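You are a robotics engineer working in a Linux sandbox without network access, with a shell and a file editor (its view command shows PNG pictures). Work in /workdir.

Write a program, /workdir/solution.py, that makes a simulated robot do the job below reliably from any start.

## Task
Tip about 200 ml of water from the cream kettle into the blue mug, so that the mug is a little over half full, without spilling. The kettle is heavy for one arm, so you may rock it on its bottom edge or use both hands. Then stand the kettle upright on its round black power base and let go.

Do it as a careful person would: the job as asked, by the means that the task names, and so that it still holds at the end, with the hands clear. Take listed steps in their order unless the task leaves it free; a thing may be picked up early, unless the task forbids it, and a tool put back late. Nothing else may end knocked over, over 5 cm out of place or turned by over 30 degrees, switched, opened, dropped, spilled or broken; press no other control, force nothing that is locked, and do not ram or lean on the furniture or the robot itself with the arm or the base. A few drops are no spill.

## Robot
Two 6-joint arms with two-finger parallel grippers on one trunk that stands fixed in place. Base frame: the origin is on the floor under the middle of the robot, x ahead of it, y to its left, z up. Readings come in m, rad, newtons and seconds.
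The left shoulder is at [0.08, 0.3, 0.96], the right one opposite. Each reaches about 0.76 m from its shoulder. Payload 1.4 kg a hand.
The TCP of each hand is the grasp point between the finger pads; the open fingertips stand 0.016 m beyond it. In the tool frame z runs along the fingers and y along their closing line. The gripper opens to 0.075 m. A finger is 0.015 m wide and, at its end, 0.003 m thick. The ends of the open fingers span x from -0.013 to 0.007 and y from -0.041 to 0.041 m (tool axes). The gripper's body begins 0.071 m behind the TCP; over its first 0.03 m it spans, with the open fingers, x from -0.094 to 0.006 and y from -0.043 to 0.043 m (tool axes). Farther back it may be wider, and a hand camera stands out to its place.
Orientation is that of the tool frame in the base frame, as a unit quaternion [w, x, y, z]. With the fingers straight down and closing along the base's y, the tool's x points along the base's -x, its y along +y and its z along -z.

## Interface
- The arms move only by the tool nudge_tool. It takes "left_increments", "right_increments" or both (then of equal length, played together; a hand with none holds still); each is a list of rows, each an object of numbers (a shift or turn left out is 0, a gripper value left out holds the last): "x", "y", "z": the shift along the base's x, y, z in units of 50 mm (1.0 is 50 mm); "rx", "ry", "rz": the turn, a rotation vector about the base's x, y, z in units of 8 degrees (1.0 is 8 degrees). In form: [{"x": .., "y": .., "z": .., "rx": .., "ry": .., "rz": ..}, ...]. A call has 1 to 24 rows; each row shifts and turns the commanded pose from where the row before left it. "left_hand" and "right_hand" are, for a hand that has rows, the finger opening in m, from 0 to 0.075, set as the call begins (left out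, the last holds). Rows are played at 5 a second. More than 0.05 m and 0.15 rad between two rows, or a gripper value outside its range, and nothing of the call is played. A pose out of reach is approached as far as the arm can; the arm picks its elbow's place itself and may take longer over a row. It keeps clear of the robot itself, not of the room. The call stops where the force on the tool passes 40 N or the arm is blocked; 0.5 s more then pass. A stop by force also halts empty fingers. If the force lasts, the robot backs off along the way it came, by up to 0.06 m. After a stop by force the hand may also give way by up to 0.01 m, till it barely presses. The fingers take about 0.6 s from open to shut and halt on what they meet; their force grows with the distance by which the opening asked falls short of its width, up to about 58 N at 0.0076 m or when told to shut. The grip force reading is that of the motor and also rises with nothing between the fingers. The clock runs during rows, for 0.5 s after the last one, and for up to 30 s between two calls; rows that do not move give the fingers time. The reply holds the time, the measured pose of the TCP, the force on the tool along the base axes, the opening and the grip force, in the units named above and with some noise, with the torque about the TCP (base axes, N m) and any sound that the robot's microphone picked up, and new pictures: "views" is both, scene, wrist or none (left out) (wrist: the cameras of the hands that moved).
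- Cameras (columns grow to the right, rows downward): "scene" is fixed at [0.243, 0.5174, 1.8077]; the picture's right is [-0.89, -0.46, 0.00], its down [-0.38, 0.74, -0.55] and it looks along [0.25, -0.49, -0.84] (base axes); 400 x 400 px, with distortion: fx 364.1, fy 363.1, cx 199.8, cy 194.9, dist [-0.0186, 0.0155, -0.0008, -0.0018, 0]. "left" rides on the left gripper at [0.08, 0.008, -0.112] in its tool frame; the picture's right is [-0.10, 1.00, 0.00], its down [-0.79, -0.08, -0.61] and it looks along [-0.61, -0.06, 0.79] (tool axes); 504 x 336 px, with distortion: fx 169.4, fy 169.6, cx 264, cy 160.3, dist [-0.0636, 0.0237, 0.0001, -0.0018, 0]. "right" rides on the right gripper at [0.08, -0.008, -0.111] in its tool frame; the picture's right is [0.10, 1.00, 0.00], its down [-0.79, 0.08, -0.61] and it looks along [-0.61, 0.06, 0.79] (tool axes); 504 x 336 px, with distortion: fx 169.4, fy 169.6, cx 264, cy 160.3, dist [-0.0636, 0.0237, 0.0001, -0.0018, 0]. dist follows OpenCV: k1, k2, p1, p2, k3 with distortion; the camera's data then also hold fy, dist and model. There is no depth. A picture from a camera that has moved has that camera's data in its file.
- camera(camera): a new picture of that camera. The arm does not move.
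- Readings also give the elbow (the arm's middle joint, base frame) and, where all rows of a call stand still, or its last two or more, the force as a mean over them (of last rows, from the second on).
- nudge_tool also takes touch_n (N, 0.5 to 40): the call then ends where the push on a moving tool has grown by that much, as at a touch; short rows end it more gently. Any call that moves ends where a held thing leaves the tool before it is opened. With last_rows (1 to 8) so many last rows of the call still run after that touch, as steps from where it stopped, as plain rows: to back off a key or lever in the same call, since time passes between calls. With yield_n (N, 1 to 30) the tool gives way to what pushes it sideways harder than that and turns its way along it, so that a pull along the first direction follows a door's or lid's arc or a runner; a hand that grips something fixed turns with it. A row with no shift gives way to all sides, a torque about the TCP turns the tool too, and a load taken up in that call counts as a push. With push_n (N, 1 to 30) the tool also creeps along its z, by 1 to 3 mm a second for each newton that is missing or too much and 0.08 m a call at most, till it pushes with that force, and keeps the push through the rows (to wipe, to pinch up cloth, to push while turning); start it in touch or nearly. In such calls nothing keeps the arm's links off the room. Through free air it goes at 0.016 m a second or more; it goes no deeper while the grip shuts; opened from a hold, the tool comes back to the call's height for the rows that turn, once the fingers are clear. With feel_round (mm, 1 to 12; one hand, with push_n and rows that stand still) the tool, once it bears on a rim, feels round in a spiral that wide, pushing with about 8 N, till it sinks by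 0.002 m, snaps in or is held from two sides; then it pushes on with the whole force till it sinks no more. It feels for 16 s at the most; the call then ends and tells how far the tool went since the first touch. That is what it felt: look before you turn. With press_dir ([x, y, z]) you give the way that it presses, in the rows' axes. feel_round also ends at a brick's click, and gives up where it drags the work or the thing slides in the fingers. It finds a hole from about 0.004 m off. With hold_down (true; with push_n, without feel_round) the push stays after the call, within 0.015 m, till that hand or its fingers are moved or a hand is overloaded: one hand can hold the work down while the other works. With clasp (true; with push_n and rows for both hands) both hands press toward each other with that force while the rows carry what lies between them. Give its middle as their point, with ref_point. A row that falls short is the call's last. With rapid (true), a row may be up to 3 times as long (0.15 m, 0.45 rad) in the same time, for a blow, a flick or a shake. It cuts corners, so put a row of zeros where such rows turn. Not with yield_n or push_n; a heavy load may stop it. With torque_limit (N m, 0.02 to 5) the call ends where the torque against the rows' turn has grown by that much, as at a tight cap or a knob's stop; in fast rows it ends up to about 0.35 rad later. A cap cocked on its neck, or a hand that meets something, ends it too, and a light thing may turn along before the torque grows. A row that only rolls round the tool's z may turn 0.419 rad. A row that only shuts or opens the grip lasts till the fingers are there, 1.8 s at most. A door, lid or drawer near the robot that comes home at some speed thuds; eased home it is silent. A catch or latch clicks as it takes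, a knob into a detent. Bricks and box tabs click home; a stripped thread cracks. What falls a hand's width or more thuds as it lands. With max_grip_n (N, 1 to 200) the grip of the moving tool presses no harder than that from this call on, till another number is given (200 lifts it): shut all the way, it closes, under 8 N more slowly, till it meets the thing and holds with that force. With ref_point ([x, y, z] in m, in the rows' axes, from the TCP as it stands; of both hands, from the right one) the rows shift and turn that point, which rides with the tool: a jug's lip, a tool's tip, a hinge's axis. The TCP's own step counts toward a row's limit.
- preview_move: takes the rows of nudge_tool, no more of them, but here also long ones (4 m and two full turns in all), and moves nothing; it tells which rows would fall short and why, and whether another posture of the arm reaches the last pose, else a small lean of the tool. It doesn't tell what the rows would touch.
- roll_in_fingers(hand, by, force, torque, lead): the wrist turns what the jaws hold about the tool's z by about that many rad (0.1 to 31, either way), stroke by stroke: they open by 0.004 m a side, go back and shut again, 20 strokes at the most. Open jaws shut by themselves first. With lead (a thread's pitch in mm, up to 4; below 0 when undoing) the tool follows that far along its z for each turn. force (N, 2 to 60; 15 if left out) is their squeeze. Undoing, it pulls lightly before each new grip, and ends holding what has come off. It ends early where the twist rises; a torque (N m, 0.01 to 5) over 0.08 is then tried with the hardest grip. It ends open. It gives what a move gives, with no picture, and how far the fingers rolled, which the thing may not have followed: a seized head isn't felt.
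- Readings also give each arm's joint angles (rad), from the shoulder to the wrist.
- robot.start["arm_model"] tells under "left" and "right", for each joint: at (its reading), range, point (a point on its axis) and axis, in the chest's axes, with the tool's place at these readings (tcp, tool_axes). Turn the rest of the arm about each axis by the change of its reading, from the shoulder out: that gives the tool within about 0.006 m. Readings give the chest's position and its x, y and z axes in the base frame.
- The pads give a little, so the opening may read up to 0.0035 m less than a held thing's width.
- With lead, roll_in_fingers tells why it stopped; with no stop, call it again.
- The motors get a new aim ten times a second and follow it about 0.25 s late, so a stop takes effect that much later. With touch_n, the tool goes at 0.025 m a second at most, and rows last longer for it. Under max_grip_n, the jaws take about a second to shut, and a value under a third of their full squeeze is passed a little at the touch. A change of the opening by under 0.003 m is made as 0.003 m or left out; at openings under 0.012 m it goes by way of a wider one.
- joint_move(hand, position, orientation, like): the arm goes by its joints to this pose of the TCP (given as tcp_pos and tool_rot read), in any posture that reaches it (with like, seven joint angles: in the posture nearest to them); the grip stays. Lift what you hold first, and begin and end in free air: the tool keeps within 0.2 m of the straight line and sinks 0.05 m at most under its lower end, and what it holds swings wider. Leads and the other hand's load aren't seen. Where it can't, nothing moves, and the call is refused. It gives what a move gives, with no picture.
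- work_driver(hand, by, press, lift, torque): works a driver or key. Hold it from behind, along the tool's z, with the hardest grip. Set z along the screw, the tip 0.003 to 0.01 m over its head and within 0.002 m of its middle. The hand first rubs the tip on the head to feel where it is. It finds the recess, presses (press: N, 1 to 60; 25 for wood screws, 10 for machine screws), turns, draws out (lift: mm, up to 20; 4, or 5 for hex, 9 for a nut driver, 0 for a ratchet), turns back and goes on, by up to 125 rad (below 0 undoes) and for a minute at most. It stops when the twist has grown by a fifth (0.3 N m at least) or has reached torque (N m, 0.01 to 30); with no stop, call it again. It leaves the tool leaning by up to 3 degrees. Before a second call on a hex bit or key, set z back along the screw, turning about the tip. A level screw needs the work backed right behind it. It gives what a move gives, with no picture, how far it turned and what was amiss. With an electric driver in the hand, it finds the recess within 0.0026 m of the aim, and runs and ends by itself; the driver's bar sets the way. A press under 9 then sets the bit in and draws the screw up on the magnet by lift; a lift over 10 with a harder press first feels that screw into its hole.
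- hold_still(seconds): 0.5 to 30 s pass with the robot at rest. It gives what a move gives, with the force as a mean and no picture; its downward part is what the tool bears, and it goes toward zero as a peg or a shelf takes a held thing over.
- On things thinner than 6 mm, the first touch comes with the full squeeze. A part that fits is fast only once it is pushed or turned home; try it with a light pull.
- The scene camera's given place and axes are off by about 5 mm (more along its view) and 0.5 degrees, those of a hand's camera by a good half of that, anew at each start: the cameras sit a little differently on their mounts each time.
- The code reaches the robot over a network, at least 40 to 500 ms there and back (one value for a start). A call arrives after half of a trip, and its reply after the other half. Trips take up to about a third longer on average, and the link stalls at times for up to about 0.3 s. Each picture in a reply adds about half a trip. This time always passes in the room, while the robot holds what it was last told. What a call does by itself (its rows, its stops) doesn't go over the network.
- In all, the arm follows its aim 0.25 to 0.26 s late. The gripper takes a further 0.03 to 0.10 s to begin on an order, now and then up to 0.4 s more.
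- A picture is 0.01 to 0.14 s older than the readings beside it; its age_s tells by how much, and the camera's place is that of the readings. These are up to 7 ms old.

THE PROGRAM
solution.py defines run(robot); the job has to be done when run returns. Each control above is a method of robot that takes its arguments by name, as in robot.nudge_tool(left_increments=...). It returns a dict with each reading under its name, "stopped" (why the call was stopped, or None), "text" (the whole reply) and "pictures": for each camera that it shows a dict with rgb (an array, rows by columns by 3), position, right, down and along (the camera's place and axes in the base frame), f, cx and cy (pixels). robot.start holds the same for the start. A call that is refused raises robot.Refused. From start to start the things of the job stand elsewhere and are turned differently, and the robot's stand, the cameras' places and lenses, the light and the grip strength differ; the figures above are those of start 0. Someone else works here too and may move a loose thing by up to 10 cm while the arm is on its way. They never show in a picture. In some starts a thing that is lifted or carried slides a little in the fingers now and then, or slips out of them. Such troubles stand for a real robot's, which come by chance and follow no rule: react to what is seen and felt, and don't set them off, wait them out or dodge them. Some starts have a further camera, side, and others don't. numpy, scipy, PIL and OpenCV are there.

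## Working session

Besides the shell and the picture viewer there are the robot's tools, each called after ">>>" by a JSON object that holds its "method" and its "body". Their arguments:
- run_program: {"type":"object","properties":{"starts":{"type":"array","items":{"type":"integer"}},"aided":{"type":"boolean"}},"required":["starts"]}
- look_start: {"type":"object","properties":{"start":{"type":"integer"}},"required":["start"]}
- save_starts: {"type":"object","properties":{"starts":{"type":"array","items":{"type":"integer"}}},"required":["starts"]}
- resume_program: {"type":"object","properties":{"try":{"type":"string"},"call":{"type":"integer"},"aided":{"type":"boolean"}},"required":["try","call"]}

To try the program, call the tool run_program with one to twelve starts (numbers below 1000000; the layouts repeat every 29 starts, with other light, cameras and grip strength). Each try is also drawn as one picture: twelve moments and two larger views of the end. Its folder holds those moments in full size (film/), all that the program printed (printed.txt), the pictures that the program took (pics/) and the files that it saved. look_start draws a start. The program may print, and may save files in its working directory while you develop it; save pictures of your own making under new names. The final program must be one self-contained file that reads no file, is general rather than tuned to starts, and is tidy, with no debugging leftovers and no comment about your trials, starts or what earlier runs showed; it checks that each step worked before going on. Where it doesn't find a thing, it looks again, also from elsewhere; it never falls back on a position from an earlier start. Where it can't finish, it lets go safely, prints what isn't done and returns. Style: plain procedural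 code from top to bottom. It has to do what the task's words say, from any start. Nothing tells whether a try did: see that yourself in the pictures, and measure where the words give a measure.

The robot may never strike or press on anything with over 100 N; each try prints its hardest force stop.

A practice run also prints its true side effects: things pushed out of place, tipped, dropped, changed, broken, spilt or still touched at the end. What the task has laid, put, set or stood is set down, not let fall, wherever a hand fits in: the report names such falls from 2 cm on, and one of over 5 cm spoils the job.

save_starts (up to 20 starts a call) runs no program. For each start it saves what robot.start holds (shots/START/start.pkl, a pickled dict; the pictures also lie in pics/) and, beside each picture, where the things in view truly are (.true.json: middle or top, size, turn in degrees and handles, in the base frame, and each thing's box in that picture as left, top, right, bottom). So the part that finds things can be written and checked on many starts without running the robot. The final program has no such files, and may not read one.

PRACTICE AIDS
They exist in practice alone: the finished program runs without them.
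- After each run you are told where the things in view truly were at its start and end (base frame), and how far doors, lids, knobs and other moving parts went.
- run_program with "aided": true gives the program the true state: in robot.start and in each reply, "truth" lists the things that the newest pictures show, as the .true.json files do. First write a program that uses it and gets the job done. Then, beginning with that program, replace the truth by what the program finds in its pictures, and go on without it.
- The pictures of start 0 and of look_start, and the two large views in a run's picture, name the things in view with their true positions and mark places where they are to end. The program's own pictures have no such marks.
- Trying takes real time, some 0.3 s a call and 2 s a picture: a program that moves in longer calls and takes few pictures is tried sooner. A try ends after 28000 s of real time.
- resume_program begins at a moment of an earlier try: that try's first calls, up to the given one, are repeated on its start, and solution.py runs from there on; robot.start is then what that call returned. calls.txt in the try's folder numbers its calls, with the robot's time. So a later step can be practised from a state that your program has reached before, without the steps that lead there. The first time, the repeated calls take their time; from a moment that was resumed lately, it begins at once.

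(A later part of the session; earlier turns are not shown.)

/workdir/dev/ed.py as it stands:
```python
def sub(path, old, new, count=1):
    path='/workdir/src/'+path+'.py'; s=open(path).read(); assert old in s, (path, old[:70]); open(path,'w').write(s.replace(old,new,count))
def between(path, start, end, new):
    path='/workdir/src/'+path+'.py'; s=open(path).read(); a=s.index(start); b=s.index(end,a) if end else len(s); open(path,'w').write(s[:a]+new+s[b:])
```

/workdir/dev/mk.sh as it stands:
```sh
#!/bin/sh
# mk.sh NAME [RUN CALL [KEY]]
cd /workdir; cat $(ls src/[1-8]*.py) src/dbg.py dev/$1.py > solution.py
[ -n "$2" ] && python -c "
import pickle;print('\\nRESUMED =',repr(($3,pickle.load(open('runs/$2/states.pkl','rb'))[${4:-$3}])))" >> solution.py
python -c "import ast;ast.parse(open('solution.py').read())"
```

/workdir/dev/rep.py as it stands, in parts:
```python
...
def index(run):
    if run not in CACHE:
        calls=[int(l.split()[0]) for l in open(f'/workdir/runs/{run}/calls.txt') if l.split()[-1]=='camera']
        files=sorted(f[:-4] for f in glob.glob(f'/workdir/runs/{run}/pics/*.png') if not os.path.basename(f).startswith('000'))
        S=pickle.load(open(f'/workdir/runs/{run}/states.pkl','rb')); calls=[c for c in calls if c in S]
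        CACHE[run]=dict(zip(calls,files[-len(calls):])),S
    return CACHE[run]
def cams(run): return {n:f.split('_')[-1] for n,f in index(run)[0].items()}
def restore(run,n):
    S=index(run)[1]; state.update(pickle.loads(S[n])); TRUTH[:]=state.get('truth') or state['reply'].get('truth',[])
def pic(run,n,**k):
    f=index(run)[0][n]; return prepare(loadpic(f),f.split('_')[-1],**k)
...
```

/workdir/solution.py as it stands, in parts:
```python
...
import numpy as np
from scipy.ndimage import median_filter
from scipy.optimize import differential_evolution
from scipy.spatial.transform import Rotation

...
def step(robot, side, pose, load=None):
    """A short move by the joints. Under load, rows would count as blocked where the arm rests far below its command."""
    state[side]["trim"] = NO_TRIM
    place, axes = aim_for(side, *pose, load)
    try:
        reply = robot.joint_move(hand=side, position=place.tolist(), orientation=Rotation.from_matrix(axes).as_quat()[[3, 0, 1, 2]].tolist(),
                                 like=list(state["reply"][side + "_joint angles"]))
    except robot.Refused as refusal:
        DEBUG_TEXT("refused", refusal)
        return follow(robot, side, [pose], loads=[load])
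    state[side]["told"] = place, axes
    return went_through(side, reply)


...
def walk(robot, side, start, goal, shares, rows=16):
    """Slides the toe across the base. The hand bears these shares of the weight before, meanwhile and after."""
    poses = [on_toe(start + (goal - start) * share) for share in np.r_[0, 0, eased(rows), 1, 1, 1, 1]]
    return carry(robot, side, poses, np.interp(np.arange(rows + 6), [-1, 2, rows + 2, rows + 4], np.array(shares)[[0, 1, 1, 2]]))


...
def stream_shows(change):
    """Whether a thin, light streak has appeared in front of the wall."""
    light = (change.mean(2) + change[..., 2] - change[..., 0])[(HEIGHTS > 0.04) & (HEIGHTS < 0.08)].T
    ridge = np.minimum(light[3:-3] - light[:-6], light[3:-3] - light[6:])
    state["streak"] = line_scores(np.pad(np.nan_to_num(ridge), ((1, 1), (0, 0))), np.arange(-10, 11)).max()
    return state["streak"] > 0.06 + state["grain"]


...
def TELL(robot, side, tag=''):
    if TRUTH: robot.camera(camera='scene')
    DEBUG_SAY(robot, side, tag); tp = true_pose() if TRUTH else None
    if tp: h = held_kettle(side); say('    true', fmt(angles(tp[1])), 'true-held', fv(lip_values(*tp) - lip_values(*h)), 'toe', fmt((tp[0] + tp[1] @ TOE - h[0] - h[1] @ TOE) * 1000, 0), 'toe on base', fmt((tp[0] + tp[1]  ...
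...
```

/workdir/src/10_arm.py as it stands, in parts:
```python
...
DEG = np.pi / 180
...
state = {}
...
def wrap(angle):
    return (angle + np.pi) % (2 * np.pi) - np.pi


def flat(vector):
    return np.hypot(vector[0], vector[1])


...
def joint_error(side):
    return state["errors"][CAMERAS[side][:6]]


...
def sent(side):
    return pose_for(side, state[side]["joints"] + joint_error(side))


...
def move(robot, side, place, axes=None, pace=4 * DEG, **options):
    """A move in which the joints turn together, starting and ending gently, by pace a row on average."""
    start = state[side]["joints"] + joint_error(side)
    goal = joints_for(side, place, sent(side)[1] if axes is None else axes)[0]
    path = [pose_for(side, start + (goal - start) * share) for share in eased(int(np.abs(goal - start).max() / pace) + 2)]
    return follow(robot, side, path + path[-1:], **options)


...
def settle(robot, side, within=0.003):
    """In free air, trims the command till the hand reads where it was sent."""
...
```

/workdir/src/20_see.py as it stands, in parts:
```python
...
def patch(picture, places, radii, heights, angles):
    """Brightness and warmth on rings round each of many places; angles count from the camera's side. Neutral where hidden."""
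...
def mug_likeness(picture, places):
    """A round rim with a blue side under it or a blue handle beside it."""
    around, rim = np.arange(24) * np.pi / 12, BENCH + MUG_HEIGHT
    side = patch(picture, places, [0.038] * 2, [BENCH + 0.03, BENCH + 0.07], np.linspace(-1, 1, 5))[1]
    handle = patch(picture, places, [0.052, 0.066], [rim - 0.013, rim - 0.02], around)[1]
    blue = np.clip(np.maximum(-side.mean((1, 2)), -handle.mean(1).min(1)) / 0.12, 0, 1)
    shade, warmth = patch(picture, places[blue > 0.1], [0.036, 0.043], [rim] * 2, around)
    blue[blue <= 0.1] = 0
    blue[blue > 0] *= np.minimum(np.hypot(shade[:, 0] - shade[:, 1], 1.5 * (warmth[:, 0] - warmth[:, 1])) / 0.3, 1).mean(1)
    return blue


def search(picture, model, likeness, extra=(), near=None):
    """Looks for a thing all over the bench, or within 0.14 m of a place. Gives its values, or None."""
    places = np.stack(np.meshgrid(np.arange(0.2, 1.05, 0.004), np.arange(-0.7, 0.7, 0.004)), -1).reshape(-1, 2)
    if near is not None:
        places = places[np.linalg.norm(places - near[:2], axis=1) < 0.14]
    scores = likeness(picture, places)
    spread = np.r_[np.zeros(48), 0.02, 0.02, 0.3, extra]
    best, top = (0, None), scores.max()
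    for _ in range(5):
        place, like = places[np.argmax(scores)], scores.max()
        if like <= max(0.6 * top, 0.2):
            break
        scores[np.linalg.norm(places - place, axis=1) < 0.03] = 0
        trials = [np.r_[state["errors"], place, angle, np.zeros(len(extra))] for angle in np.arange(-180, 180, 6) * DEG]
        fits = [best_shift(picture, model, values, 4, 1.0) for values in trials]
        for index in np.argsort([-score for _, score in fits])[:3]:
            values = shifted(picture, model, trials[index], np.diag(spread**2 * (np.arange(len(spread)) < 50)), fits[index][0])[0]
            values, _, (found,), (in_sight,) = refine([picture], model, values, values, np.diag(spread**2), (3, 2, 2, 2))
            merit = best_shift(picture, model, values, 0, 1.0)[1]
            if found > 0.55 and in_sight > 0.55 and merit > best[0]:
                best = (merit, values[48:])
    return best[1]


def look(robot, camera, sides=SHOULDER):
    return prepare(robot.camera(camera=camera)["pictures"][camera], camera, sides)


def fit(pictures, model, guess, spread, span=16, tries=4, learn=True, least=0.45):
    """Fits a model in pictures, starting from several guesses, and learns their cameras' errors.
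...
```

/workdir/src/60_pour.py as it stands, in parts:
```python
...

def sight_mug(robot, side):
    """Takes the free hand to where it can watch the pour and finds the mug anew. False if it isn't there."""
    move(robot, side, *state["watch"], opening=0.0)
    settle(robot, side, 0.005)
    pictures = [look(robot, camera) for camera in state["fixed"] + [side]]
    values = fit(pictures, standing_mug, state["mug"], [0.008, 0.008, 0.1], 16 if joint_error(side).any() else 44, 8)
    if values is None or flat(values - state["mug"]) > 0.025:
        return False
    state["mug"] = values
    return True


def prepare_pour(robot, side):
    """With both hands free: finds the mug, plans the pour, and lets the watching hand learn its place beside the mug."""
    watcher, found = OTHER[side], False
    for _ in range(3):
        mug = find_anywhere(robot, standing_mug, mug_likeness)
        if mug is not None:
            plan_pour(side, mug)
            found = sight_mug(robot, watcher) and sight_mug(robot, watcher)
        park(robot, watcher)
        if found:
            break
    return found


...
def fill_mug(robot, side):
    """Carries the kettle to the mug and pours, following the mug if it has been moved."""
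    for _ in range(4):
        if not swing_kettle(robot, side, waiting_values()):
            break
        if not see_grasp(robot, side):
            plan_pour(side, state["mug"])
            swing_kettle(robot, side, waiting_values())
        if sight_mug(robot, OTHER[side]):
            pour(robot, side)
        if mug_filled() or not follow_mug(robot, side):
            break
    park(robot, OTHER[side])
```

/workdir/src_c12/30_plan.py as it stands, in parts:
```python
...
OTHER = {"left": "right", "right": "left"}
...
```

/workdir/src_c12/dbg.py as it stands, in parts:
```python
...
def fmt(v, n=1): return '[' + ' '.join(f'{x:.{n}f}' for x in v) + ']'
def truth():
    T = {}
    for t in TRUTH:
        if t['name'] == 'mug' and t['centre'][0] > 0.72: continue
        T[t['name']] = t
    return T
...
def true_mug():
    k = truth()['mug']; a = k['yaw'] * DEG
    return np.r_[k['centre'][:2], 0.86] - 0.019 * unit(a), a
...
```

```bash
cd /workdir && python - <<'E'
exec(open('dev/ed.py').read())
between('20_see','    shade, warmth = patch(picture, places[blue > 0.1]','def search','''    likely = blue >= min(0.1, np.sort(blue)[-1]) if blue.any() else blue.argsort() == 0
    return blue


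''')
between('20_see','    likely = blue','def search','''    likely = blue > 0.1
    if likely.any():
        shade, warmth = patch(picture, places[likely], [0.036, 0.043], [rim] * 2, around)
        blue[likely] *= np.minimum(np.hypot(shade[:, 0] - shade[:, 1], 1.5 * (warmth[:, 0] - warmth[:, 1])) / 0.3, 1).mean(1)
    return blue * likely


''')
between('60_pour','def sight_mug','def prepare_pour','''def sight_mug(robot, side, spread):
    """Takes the free hand to where it can watch the pour and finds the mug anew, give or take spread. False if it isn't there."""
    move(robot, side, *state["watch"], opening=0.0)
    settle(robot, side, 0.005)
    pictures, known = [look(robot, camera) for camera in state["fixed"] + [side]], (state["errors"], state["doubt"])
    guess = search(pictures[0], standing_mug, mug_likeness, near=state["mug"])
    values = fit(pictures, standing_mug, state["mug"] if guess is None else guess, [spread, spread, 0.1], 16 if joint_error(side).any() else 44, 8)
    if values is None or flat(values - state["mug"]) > 0.025:
        state["errors"], state["doubt"] = known
        return False
    state["mug"] = values
    return True


''')
sub('60_pour','sight_mug(robot, watcher) and sight_mug(robot, watcher)','sight_mug(robot, watcher, 0.008) and sight_mug(robot, watcher, 0.008)')
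sub('60_pour','sight_mug(robot, OTHER[side])','sight_mug(robot, OTHER[side], 0.03)')
E
grep -v "fit.*standing_\|fit.*tipped\|^pour\|fit.*bare_\|fit.*fingers\|^knob\|^turned\|fit.*kettle_\|fit.*resting" runs/071_start79/log.txt | cut -c1-170 | tail -16
cat > dev/t20.py <<'E'
exec(open('/workdir/dev/rep.py').read())
import re,sys,time
# scene search for the mug at every sight_mug, against the fit's result
for d in sorted(glob.glob('/workdir/runs/07[01]_start*')):
    run=d.split('/')[-1]; C=cams(run); ns=sorted(C); S=index(run)[1]; out=[]
    for i,n in enumerate(ns[:-2]):
        seq=[C[m] for m in range(n,n+3) if m in C]
        if seq[:2]==['scene','right'] or seq==['scene','side','right']:
            restore(run,n)
            if 'watch' not in state or np.linalg.norm(sent('right')[0]-state['watch'][0])>0.004 or state['steepest']>0: continue
            t=time.time(); g=search(pic(run,n),standing_mug,mug_likeness,near=state['mug']); tm=true_mug()[0] if 'mug' in truth() else np.full(3,np.nan)
            out.append(f"{n}:"+('None' if g is None else fmt((g[:2]-state['mug'][:2])*1000,0)+f'{wrap(g[2]-state["mug"][2])/DEG:.0f}'))
    print(run,' '.join(out))
E
python dev/t20.py | cut -c1-200
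```

```text
  shut [ 1. -2. -6.] [0.5 0.5 0.3] 0.0218
  grasp [ 1. -2. -6.] [1.8 1.  0.9] 0.0218
walked #102 t212 e[2 1 1] r[-0 -0 0] w21.8 lag30 F[-11 3 -7] K[0.697 -0.044] y-167 t22 B[0.761 -0.033] y-91
    true [12.5 22.0 2.1] true-held [1 -10 -2][-0.3 0.9 0.7] toe [-3 -8 -1] toe on base [-30 8 -3]
  grasp [ 1.  0. -5.] [ 1.4  0.8 -0.3] 0.0218
lifted #105 t221 e[3 -0 -0] r[0 -1 1] w21.8 lag69 F[6 -3 -6] K[0.418 0.060] y-179 t35 B[0.761 -0.033] y-91
    true [0.5 35.1 0.4] true-held [-6 -6 -11][-0.5 1.4 0.2] toe [-11 -5 -8] toe on base [-338 97 235]
  grasp [ 0.  0. -6.] [ 2.   0.8 -0.2] 0.0218
  grasp [ 0.  1. -6.] [ 2.   1.  -0.5] 0.0218
landed #207 t302 e[7 2 -1] r[0 -1 1] w21.8 lag55 F[7 -2 -5] K[0.721 -0.044] y-170 t23 B[0.761 -0.033] y-91
    true [9.8 22.8 0.6] true-held [1 -10 -6][-1.4 1.8 0.5] toe [-5 -8 -4] toe on base [-8 -2 -3]
down (array([ 0.009, -0.003]), np.float64(0.00843181661845506)) #212 t312 e[3 -2 -0] r[-1 -1 0] w21.8 lag7 F[14 -7 1] K[0.774 -0.039] y-148 t0 B[0.772 -0.038] y-90
    true [32.2 -0.0 0.0] true-held [7 -6 -1][-0.8 0.5 1.0] toe [4 -5 -1] toe on base [81 -2 0]
  grasp [ 1.  3. -6.] [ 2.   1.2 -1.8] 0.0218
down (array([0.002, 0.005]), np.float64(0.005497170461253338)) #219 t324 e[5 2 -1] r[-0 -2 0] w21.8 lag9 F[9 -4 -1] K[0.766 -0.032] y-149 t1 B[0.772 -0.036] y-90
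    true [30.7 -0.9 -0.5] true-held [10 -9 -2][-2.5 0.5 0.9] toe [7 -8 -2] toe on base [78 6 2]
070_start40 164:None 168:None 205:None
070_start43 51:[0 -0]0 54:[-0 -0]-0 88:[-0 0]-0
070_start46 90:[0 0]-0 94:[-0 -1]-1 134:[-1 -1]-1
070_start49 69:[0 0]-0 73:[0 0]-155 109:[-1 0]-156
070_start56 66:[-0 -0]-0 71:[-0 -0]-1 132:None
070_start58 50:[-0 1]1 54:[-1 1]1 90:None
070_start60 89:[-0 -0]-0 93:[-0 -1]0 129:[1 -1]2
070_start64 33:[0 -0]0 36:[-0 -0]-1 99:[-0 1]-1
070_start69 175:None 179:None 348:None
070_start79 67:[-0 -0]-0 72:[0 -1]0 112:None
071_start40 70:None 74:None 109:None
071_start42 35:[0 0]-138 41:[1 0]-135 78:[-22 77]2 88:[2 1]-165
071_start47 70:[0 -0]-0 74:[-0 -0]-1 110:[19 -85]1 124:None
071_start66 141:[-0 0]0 145:[0 0]1 180:None
071_start69 71:None 75:None 110:None
071_start70 135:[0 0]-1 139:[-0 -0]-1 213:[8 67]-0 223:[0 -0]-1
071_start79 69:[-0 -0]-0 74:[0 -1]-0 115:None
071_start97 71:None 75:None 144:None 161:None
071_start98 70:[0 -0]-0 74:[0 -1]-1 109:[-1 -1]-0
```

```bash
cd /workdir && python - <<'E'
exec(open('dev/ed.py').read())
sub('60_pour','''    guess = search(pictures[0], standing_mug, mug_likeness, near=state["mug"])
    values = fit(pictures, standing_mug, state["mug"] if guess is None else guess, [spread, spread, 0.1], 16 if joint_error(side).any() else 44, 8)
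''','''    from_above = search(pictures[0], standing_mug, mug_likeness, near=state["mug"])
    guess = state["mug"] if from_above is None else np.r_[from_above[:2], state["mug"][2]]
    values = fit(pictures, standing_mug, guess, [spread, spread, 0.1], 16 if joint_error(side).any() else 44, 8)
''')
E
cat > dev/final.py <<'E'
import glob,re,ast,sys
text=''.join(open(f).read() for f in sorted(glob.glob('/workdir/src/[0-8]*.py')))
out=[l for l in text.split('\n') if not re.match(r'\s*(DEBUG_\w+|TELL)\(',l) and not re.match(r'\s*state\["score"\] =',l)]
text='\n'.join(out)
text=text.replace('''    state["streak"] = line_scores''','''    streak = line_scores''').replace('state["streak"]','streak').replace('except robot.Refused as refusal:','except robot.Refused:')
assert 'DEBUG' not in text and 'TELL' not in text
tree=ast.parse(text)
names={n.id for n in ast.walk(tree) if isinstance(n,ast.Name) and isinstance(n.ctx,ast.Load)}
top=[n.name for n in tree.body if isinstance(n,ast.FunctionDef)]+[t.id for n in tree.body if isinstance(n,ast.Assign) for x in n.targets for t in ast.walk(x) if isinstance(t,ast.Name)]
print('unused top-level:',[n for n in top if n not in names and n!='run'])
import builtins
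for f in tree.body:
    if isinstance(f,ast.FunctionDef):
        st={n.id for n in ast.walk(f) if isinstance(n,ast.Name) and isinstance(n.ctx,ast.Store)}|{a.arg for a in ast.walk(f) if isinstance(a,ast.arg)}|{n.name for n in ast.walk(f) if isinstance(n,ast.FunctionDef)}
        ld={n.id for n in ast.walk(f) if isinstance(n,ast.Name) and isinstance(n.ctx,ast.Load)}
        un=st-ld-{'_',f.name}; unknown=ld-st-set(top)-set(dir(builtins))-{'np','cv2','median_filter','differential_evolution','Rotation'}
        if un or unknown: print(f.name,'unused',un,'unknown',unknown)
print(len(text.split('\n')),'lines; longest',max(map(len,text.split('\n'))),'; over 140:',sum(len(l)>140 for l in text.split('\n')))
open(sys.argv[1] if len(sys.argv)>1 else '/workdir/solution.py','w').write(text)
E
python dev/final.py /tmp/final.py; sh dev/mk.sh e40
```

```text
unused top-level: []
mug_outline unused {'z'} unknown set()
see_fingers unused {'eye'} unknown set()
carrying_load unused {'origin'} unknown set()
1419 lines; longest 148 ; over 140: 5
```

>>> {"method": "run_program", "body": {"starts": [66,70,42,77,80], "aided": true}}

```text
start 66: the program ran to its end; ended at 560 s after 317 calls; force stops 0; side effects: none; picture: runs/072_start66/film.png
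truly, at the start (base frame, m): kettle middle [0.794, 0.139, 0.974], turned -45.0 degrees; mug middle [0.452, -0.105, 0.907], turned -144.0 degrees; kettle base middle [0.772, 0.161, 0.871], turned -45.0 degrees; ukulele middle [0.779, -0.339, 0.894], turned -137.0 degrees; cleaning sponge middle [0.587, 0.064, 0.875]; ukulele a string middle [0.757, -0.342, 0.929], slid to -0.0 (shut 0.0, open 0.003); tap head middle [0.585, 0.585, 1.009], turned to 0.0 degrees (shut 0.0, open 85.0); ukulele e string middle [0.765, -0.334, 0.929], slid to -0.0 (shut 0.0, open 0.003); ukulele c string middle [0.774, -0.326, 0.929], slid to -0.0 (shut 0.0, open 0.003); ukulele g string middle [0.782, -0.318, 0.929], slid to -0.0 (shut 0.0, open 0.003); plug middle [0.511, 0.68, 0.886], turned -45.0 degrees; kettle switch middle [0.743, 0.054, 0.898], turned to 0.0 degrees (shut 0.0, open 14.0); picks drawer middle [0.748, -0.171, 0.66], slid to 0.0 (shut 0.0, open 0.35); bench tuner middle [0.82, -0.17, 0.87], turned -45.0 degrees; kettle lid middle [0.775, 0.159, 1.075], turned to -0.0 degrees (shut 0.0, open 82.0)
truly, at the end (base frame, m): kettle middle [0.75, 0.133, 0.974], turned -134.0 degrees; mug middle [0.452, -0.105, 0.907], turned -144.0 degrees; kettle base middle [0.772, 0.161, 0.871], turned -45.0 degrees; tap head middle [0.585, 0.585, 1.009], turned to 0.0 degrees (shut 0.0, open 85.0)
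truly, parts that move: ukulele a string slides from 0 (shut) to 3 (open) mm: -0 at the start, -0 to -0 on the way, -0 at the end; tap head turns from 0 (shut) to 85 (open) degrees: 0 at the start, 0 to 0 on the way, 0 at the end; ukulele e string slides from 0 (shut) to 3 (open) mm: -0 at the start, -0 to -0 on the way, -0 at the end; ukulele c string slides from 0 (shut) to 3 (open) mm: -0 at the start, -0 to -0 on the way, -0 at the end; ukulele g string slides from 0 (shut) to 3 (open) mm: -0 at the start, -0 to -0 on the way, -0 at the end; kettle switch turns from 0 (shut) to 14 (open) degrees: 0 at the start, 0 to 0 on the way, 0 at the end; picks drawer slides from 0 (shut) to 350 (open) mm: 0 at the start, 0 to 0 on the way, 0 at the end; kettle lid turns from 0 (shut) to 82 (open) degrees: -0 at the start, -0 to 0.4 on the way, -0 at the end
Done: the kettle is on its base, and the water is seen to stand 58 mm high in the mug.

start 70: the program ran to its end; ended at 566 s after 298 calls; force stops 0; side effects: none; picture: runs/072_start70/film.png
truly, at the start (base frame, m): kettle middle [0.794, 0.068, 0.974], turned -45.0 degrees; mug middle [0.549, -0.146, 0.907], turned -36.0 degrees; kettle base middle [0.772, 0.091, 0.871], turned -45.0 degrees; ukulele middle [0.779, -0.41, 0.894], turned -137.0 degrees; cleaning sponge middle [0.587, -0.007, 0.875]; plug middle [0.511, 0.61, 0.886], turned -45.0 degrees; tap head middle [0.585, 0.514, 1.009], turned to 0.0 degrees (shut 0.0, open 85.0); ukulele a string middle [0.757, -0.412, 0.929], slid to -0.0 (shut 0.0, open 0.003); ukulele e string middle [0.765, -0.404, 0.929], slid to -0.0 (shut 0.0, open 0.003); ukulele c string middle [0.774, -0.397, 0.929], slid to -0.0 (shut 0.0, open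 0.003); ukulele g string middle [0.782, -0.389, 0.929], slid to -0.0 (shut 0.0, open 0.003); picks drawer middle [0.748, -0.242, 0.66], slid to 0.0 (shut 0.0, open 0.35); bench tuner middle [0.82, -0.24, 0.87], turned -45.0 degrees; kettle switch middle [0.743, -0.017, 0.898], turned to 0.0 degrees (shut 0.0, open 14.0)
truly, at the end (base frame, m): kettle middle [0.747, 0.075, 0.974], turned -140.0 degrees; mug middle [0.549, -0.146, 0.907], turned -36.0 degrees; kettle base middle [0.771, 0.09, 0.871], turned -45.0 degrees; tap head middle [0.585, 0.514, 1.009], turned to 0.0 degrees (shut 0.0, open 85.0); room light switch rocker middle [0.414, 0.768, 1.243], turned to 7.0 degrees (shut -7.0, open 7.0)
truly, parts that move: tap head turns from 0 (shut) to 85 (open) degrees: 0 at the start, 0 to 0 on the way, 0 at the end; ukulele a string slides from 0 (shut) to 3 (open) mm: -0 at the start, -0 to -0 on the way, -0 at the end; ukulele e string slides from 0 (shut) to 3 (open) mm: -0 at the start, -0 to -0 on the way, -0 at the end; ukulele c string slides from 0 (shut) to 3 (open) mm: -0 at the start, -0 to -0 on the way, -0 at the end; ukulele g string slides from 0 (shut) to 3 (open) mm: -0 at the start, -0 to -0 on the way, -0 at the end; picks drawer slides from 0 (shut) to 350 (open) mm: 0 at the start, 0 to 0 on the way, 0 at the end; kettle switch turns from 0 (shut) to 14 (open) degrees: 0 at the start, 0 to 0 on the way, 0 at the end; room light switch rocker turns from -7 (shut) to 7 (open) degrees: 7 at the start, 7 to 7 on the way, 7 at the end
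The left arm stopped in row 13 (left hand): the arm was blocked; the commanded pose is now th
Done: the kettle is on its base, and the water is seen to stand 58 mm high in the mug.

start 42: the program ran to its end; ended at 341 s after 170 calls; force stops 0; side effects: none; picture: runs/072_start42/film.png
truly, at the start (base frame, m): kettle middle [0.76, 0.087, 0.974], turned -90.0 degrees; mug middle [0.383, 0.16, 0.907], turned -128.0 degrees; kettle base middle [0.76, 0.118, 0.871], turned -90.0 degrees; ukulele a string middle [0.394, -0.227, 0.929], slid to -0.0 (shut 0.0, open 0.003); ukulele e string middle [0.405, -0.227, 0.929], slid to -0.0 (shut 0.0, open 0.003); ukulele a peg middle [0.362, -0.427, 0.898], turned to 0.0 degrees (shut -180.0, open 180.0); ukulele c string middle [0.417, -0.228, 0.929], slid to -0.0 (shut 0.0, open 0.003); ukulele g string middle [0.428, -0.228, 0.929], slid to -0.0 (shut 0.0, open 0.003); ukulele e peg middle [0.36, -0.463, 0.898], turned to 0.0 degrees (shut -180.0, open 180.0); ukulele g peg middle [0.446, -0.43, 0.898], turned to -0.0 degrees (shut -180.0, open 180.0); cleaning sponge middle [0.56, 0.18, 0.875]; ukulele c peg middle [0.445, -0.466, 0.898], turned to -0.0 degrees (shut -180.0, open 180.0); ukulele middle [0.41, -0.241, 0.894], turned 178.0 degrees; foam windscreen middle [0.54, -0.43, 0.889]; bench tuner middle [0.56, -0.15, 0.87], turned -90.0 degrees; hand microphone middle [0.39, -0.629, 0.884], turned 95.0 degrees
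truly, at the end (base frame, m): kettle middle [0.743, 0.098, 0.974], turned -141.0 degrees; mug middle [0.383, 0.16, 0.907], turned -128.0 degrees; kettle base middle [0.763, 0.118, 0.871], turned -91.0 degrees; ukulele e peg middle [0.36, -0.463, 0.898], turned to 0.0 degrees (shut -180.0, open 180.0); ukulele a peg middle [0.362, -0.427, 0.898], turned to 0.0 degrees (shut -180.0, open 180.0); ukulele c peg middle [0.445, -0.466, 0.898], turned to -0.0 degrees (shut -180.0, open 180.0); ukulele g peg middle [0.446, -0.43, 0.898], turned to -0.0 degrees (shut -180.0, open 180.0); hand microphone middle [0.39, -0.629, 0.884], turned 95.0 degrees; ukulele a string middle [0.394, -0.227, 0.929], slid to -0.0 (shut 0.0, open 0.003); ukulele e string middle [0.405, -0.227, 0.929], slid to -0.0 (shut 0.0, open 0.003); ukulele c string middle [0.417, -0.228, 0.929], slid to -0.0 (shut 0.0, open 0.003); ukulele g string middle [0.428, -0.228, 0.929], slid to -0.0 (shut 0.0, open 0.003); foam windscreen middle [0.54, -0.43, 0.889]; hand microphone middle [0.49, -0.619, 0.884], turned 88.0 degrees; ukulele middle [0.41, -0.241, 0.894], turned 178.0 degrees
truly, parts that move: ukulele a string slides from 0 (shut) to 3 (open) mm: -0 at the start, -0 to -0 on the way, -0 at the end; ukulele e string slides from 0 (shut) to 3 (open) mm: -0 at the start, -0 to -0 on the way, -0 at the end; ukulele a peg turns from -180 (shut) to 180 (open) degrees: 0 at the start, 0 to 0 on the way, 0 at the end; ukulele c string slides from 0 (shut) to 3 (open) mm: -0 at the start, -0 to -0 on the way, -0 at the end; ukulele g string slides from 0 (shut) to 3 (open) mm: -0 at the start, -0 to -0 on the way, -0 at the end; ukulele e peg turns from -180 (shut) to 180 (open) degrees: 0 at the start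, 0 to 0 on the way, 0 at the end; ukulele g peg turns from -180 (shut) to 180 (open) degrees: -0 at the start, -0 to -0 on the way, -0 at the end; ukulele c peg turns from -180 (shut) to 180 (open) degrees: -0 at the start, -0 to -0 on the way, -0 at the end
Done: the kettle is on its base, and the water is seen to stand 59 mm high in the mug.

start 77: the program ran to its end; ended at 458 s after 252 calls; force stops 0; side effects: none; picture: runs/072_start77/film.png
truly, at the start (base frame, m): kettle middle [0.794, 0.068, 0.974], turned -45.0 degrees; mug middle [0.517, -0.146, 0.907], turned 70.0 degrees; kettle base middle [0.772, 0.091, 0.871], turned -45.0 degrees; ukulele middle [0.779, -0.41, 0.894], turned -137.0 degrees; cleaning sponge middle [0.587, -0.007, 0.875]; plug middle [0.511, 0.61, 0.886], turned -45.0 degrees; tap head middle [0.585, 0.514, 1.009], turned to 0.0 degrees (shut 0.0, open 85.0); ukulele a string middle [0.757, -0.412, 0.929], slid to -0.0 (shut 0.0, open 0.003); ukulele e string middle [0.765, -0.404, 0.929], slid to -0.0 (shut 0.0, open 0.003); ukulele c string middle [0.774, -0.397, 0.929], slid to -0.0 (shut 0.0, open 0.003); ukulele g string middle [0.782, -0.389, 0.929], slid to -0.0 (shut 0.0, open 0.003); picks drawer middle [0.748, -0.242, 0.66], slid to 0.0 (shut 0.0, open 0.35); bench tuner middle [0.82, -0.24, 0.87], turned -45.0 degrees; kettle switch middle [0.743, -0.017, 0.898], turned to 0.0 degrees (shut 0.0, open 14.0)
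truly, at the end (base frame, m): kettle middle [0.749, 0.071, 0.974], turned -141.0 degrees; mug middle [0.517, -0.146, 0.907], turned 70.0 degrees; kettle base middle [0.773, 0.09, 0.871], turned -45.0 degrees; tap head middle [0.585, 0.514, 1.009], turned to 0.0 degrees (shut 0.0, open 85.0); room light switch rocker middle [0.414, 0.768, 1.243], turned to 7.0 degrees (shut -7.0, open 7.0); plug middle [0.511, 0.61, 0.886], turned -45.0 degrees
truly, parts that move: tap head turns from 0 (shut) to 85 (open) degrees: 0 at the start, 0 to 0 on the way, 0 at the end; ukulele a string slides from 0 (shut) to 3 (open) mm: -0 at the start, -0 to -0 on the way, -0 at the end; ukulele e string slides from 0 (shut) to 3 (open) mm: -0 at the start, -0 to -0 on the way, -0 at the end; ukulele c string slides from 0 (shut) to 3 (open) mm: -0 at the start, -0 to -0 on the way, -0 at the end; ukulele g string slides from 0 (shut) to 3 (open) mm: -0 at the start, -0 to -0 on the way, -0 at the end; picks drawer slides from 0 (shut) to 350 (open) mm: 0 at the start, 0 to 0 on the way, 0 at the end; kettle switch turns from 0 (shut) to 14 (open) degrees: 0 at the start, 0 to 0 on the way, -0 at the end; room light switch rocker turns from -7 (shut) to 7 (open) degrees: 7 at the start, 7 to 7 on the way, 7 at the end
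Done: the kettle is on its base, and the water is seen to stand 60 mm high in the mug.

start 80: the program ran to its end; ended at 497 s after 267 calls; force stops 0; side effects: none; picture: runs/072_start80/film.png
truly, at the start (base frame, m): kettle middle [0.794, 0.068, 0.974], turned -45.0 degrees; mug middle [0.445, -0.14, 0.907], turned 153.0 degrees; kettle base middle [0.772, 0.091, 0.871], turned -45.0 degrees; ukulele middle [0.779, -0.41, 0.894], turned -137.0 degrees; cleaning sponge middle [0.587, -0.007, 0.875]; plug middle [0.511, 0.61, 0.886], turned -45.0 degrees; tap head middle [0.585, 0.514, 1.009], turned to 0.0 degrees (shut 0.0, open 85.0); ukulele a string middle [0.757, -0.412, 0.929], slid to -0.0 (shut 0.0, open 0.003); ukulele e string middle [0.765, -0.404, 0.929], slid to -0.0 (shut 0.0, open 0.003); ukulele c string middle [0.774, -0.397, 0.929], slid to -0.0 (shut 0.0, open 0.003); ukulele g string middle [0.782, -0.389, 0.929], slid to -0.0 (shut 0.0, open 0.003); picks drawer middle [0.748, -0.242, 0.66], slid to 0.0 (shut 0.0, open 0.35); bench tuner middle [0.82, -0.24, 0.87], turned -45.0 degrees; kettle switch middle [0.743, -0.017, 0.898], turned to 0.0 degrees (shut 0.0, open 14.0)
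truly, at the end (base frame, m): kettle middle [0.751, 0.074, 0.974], turned -142.0 degrees; mug middle [0.445, -0.14, 0.907], turned 153.0 degrees; kettle base middle [0.772, 0.09, 0.871], turned -45.0 degrees; tap head middle [0.585, 0.514, 1.009], turned to 0.0 degrees (shut 0.0, open 85.0); room light switch rocker middle [0.414, 0.768, 1.243], turned to 7.0 degrees (shut -7.0, open 7.0); plug middle [0.511, 0.61, 0.886], turned -45.0 degrees
truly, parts that move: tap head turns from 0 (shut) to 85 (open) degrees: 0 at the start, 0 to 0 on the way, 0 at the end; ukulele a string slides from 0 (shut) to 3 (open) mm: -0 at the start, -0 to -0 on the way, -0 at the end; ukulele e string slides from 0 (shut) to 3 (open) mm: -0 at the start, -0 to -0 on the way, -0 at the end; ukulele c string slides from 0 (shut) to 3 (open) mm: -0 at the start, -0 to -0 on the way, -0 at the end; ukulele g string slides from 0 (shut) to 3 (open) mm: -0 at the start, -0 to -0 on the way, -0 at the end; picks drawer slides from 0 (shut) to 350 (open) mm: 0 at the start, 0 to 0 on the way, 0 at the end; kettle switch turns from 0 (shut) to 14 (open) degrees: 0 at the start, 0 to 0 on the way, 0 at the end; room light switch rocker turns from -7 (shut) to 7 (open) degrees: 7 at the start, 7 to 7 on the way, 7 at the end
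Done: the kettle is on its base, and the water is seen to stand 60 mm high in the mug.
```

```bash
cd /workdir && wc -l src/*.py && for s in 66 70 42 77 80; do echo "== $s"; grep "^pour" runs/072_start$s/log.txt | cut -c1-200 | head -6; done
```

```text
  231 src/10_arm.py
  411 src/20_see.py
  142 src/30_plan.py
  228 src/40_take.py
  168 src/50_carry.py
  201 src/60_pour.py
   51 src/70_run.py
   92 src/dbg.py
 1524 total
== 66
pour #217 t50.0 seen49.5 lip[-12 -0 236] lev-1.0:0.00 s0.00 g50 w22.8 true[-18 -10 224]
pour #222 t55.0 seen54.2 lip[-14 -3 196] lev-1.0:0.00 s0.01 g10 w22.8 true[-14 -6 195]
pour #227 t60.0 seen60.2 lip[-16 -2 184] lev-1.0:0.04 s0.01 g9 w22.8 true[-15 -4 185]
pour #231 t62.0 seen62.1 lip[-14 -1 179] lev-1.0:0.03 s0.01 g8 w22.8 true[-13 1 180]
pour #235 t64.0 seen64.3 lip[-16 -3 173] lev-1.0:0.03 s0.01 g8 w22.8 true[-14 -2 175]
pour #239 t66.0 seen66.0 lip[-15 -4 169] lev-1.0:0.02 s0.01 g8 w22.8 true[-13 -2 169]
== 70
pour #201 t50.0 seen48.1 lip[-7 -1 243] lev-1.0:0.00 s0.00 g50 w22.2 true[-14 -9 233]
pour #206 t55.0 seen53.4 lip[-14 -5 203] lev-1.0:0.00 s0.02 g14 w22.2 true[-14 -6 204]
pour #211 t60.0 seen60.9 lip[-18 1 180] lev-1.0:0.05 s0.01 g13 w22.2 true[-15 -2 181]
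pour #215 t62.0 seen62.1 lip[-14 -2 178] lev-1.0:0.06 s0.01 g11 w22.2 true[-13 -1 179]
pour #219 t64.0 seen63.8 lip[-13 -4 174] lev-1.0:0.04 s0.01 g11 w22.2 true[-12 -1 174]
pour #223 t66.0 seen65.9 lip[-13 -3 167] lev-1.0:0.04 s0.02 g11 w22.2 true[-11 -2 169]
== 42
pour #88 t50.0 seen45.9 lip[-11 -3 261] lev-1.0:0.00 s0.00 g50 w22.1 true[-15 -4 249]
pour #92 t55.0 seen54.3 lip[-8 -3 197] lev-1.0:0.00 s0.04 g29 w22.1 true[-13 -6 194]
pour #96 t60.0 seen59.7 lip[-12 -0 183] lev-1.0:0.11 s0.03 g26 w22.1 true[-13 1 185]
pour #99 t62.0 seen62.7 lip[-15 1 173] lev-1.0:0.08 s0.03 g26 w22.1 true[-16 3 176]
pour #102 t64.0 seen64.2 lip[-13 1 171] lev-1.0:0.08 s0.03 g24 w22.1 true[-15 2 171]
pour #105 t66.0 seen64.2 lip[-9 -2 171] lev-1.0:0.15 s0.03 g24 w22.1 true[-10 -1 172]
== 77
pour #145 t50.0 seen47.6 lip[-6 -1 246] lev-1.0:0.00 s0.00 g50 w21.7 true[-17 -18 235]
pour #150 t55.0 seen55.4 lip[-14 -6 199] lev-1.0:0.00 s0.01 g12 w21.7 true[-13 -9 202]
pour #154 t55.0 seen56.0 lip[-18 -1 190] lev-1.0:0.00 s0.03 g9 w21.7 true[-19 -2 190]
pour #158 t60.0 seen59.0 lip[-12 -3 193] lev-1.0:0.05 s0.01 g9 w21.7 true[-13 0 195]
pour #162 t62.0 seen62.1 lip[-14 -1 179] lev-1.0:0.02 s0.01 g9 w21.7 true[-16 1 181]
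pour #166 t64.0 seen64.0 lip[-14 -1 173] lev-1.0:0.03 s0.01 g9 w21.7 true[-16 2 175]
== 80
pour #163 t50.0 seen49.4 lip[-9 -1 236] lev-1.0:0.00 s0.00 g50 w22.8 true[-19 -13 231]
pour #168 t55.0 seen54.6 lip[-19 -4 197] lev-1.0:0.00 s0.02 g17 w22.8 true[-18 -4 196]
pour #173 t60.0 seen59.3 lip[-14 -2 185] lev-1.0:0.07 s0.02 g15 w22.8 true[-15 -4 184]
pour #177 t62.0 seen61.9 lip[-14 -2 181] lev-1.0:0.04 s0.02 g14 w22.8 true[-14 -3 181]
pour #181 t64.0 seen64.9 lip[-16 -2 172] lev-1.0:0.06 s0.01 g14 w22.8 true[-15 -2 173]
pour #185 t66.0 seen64.5 lip[-14 -2 167] lev-1.0:0.06 s0.03 g14 w22.8 true[-14 -1 168]
```

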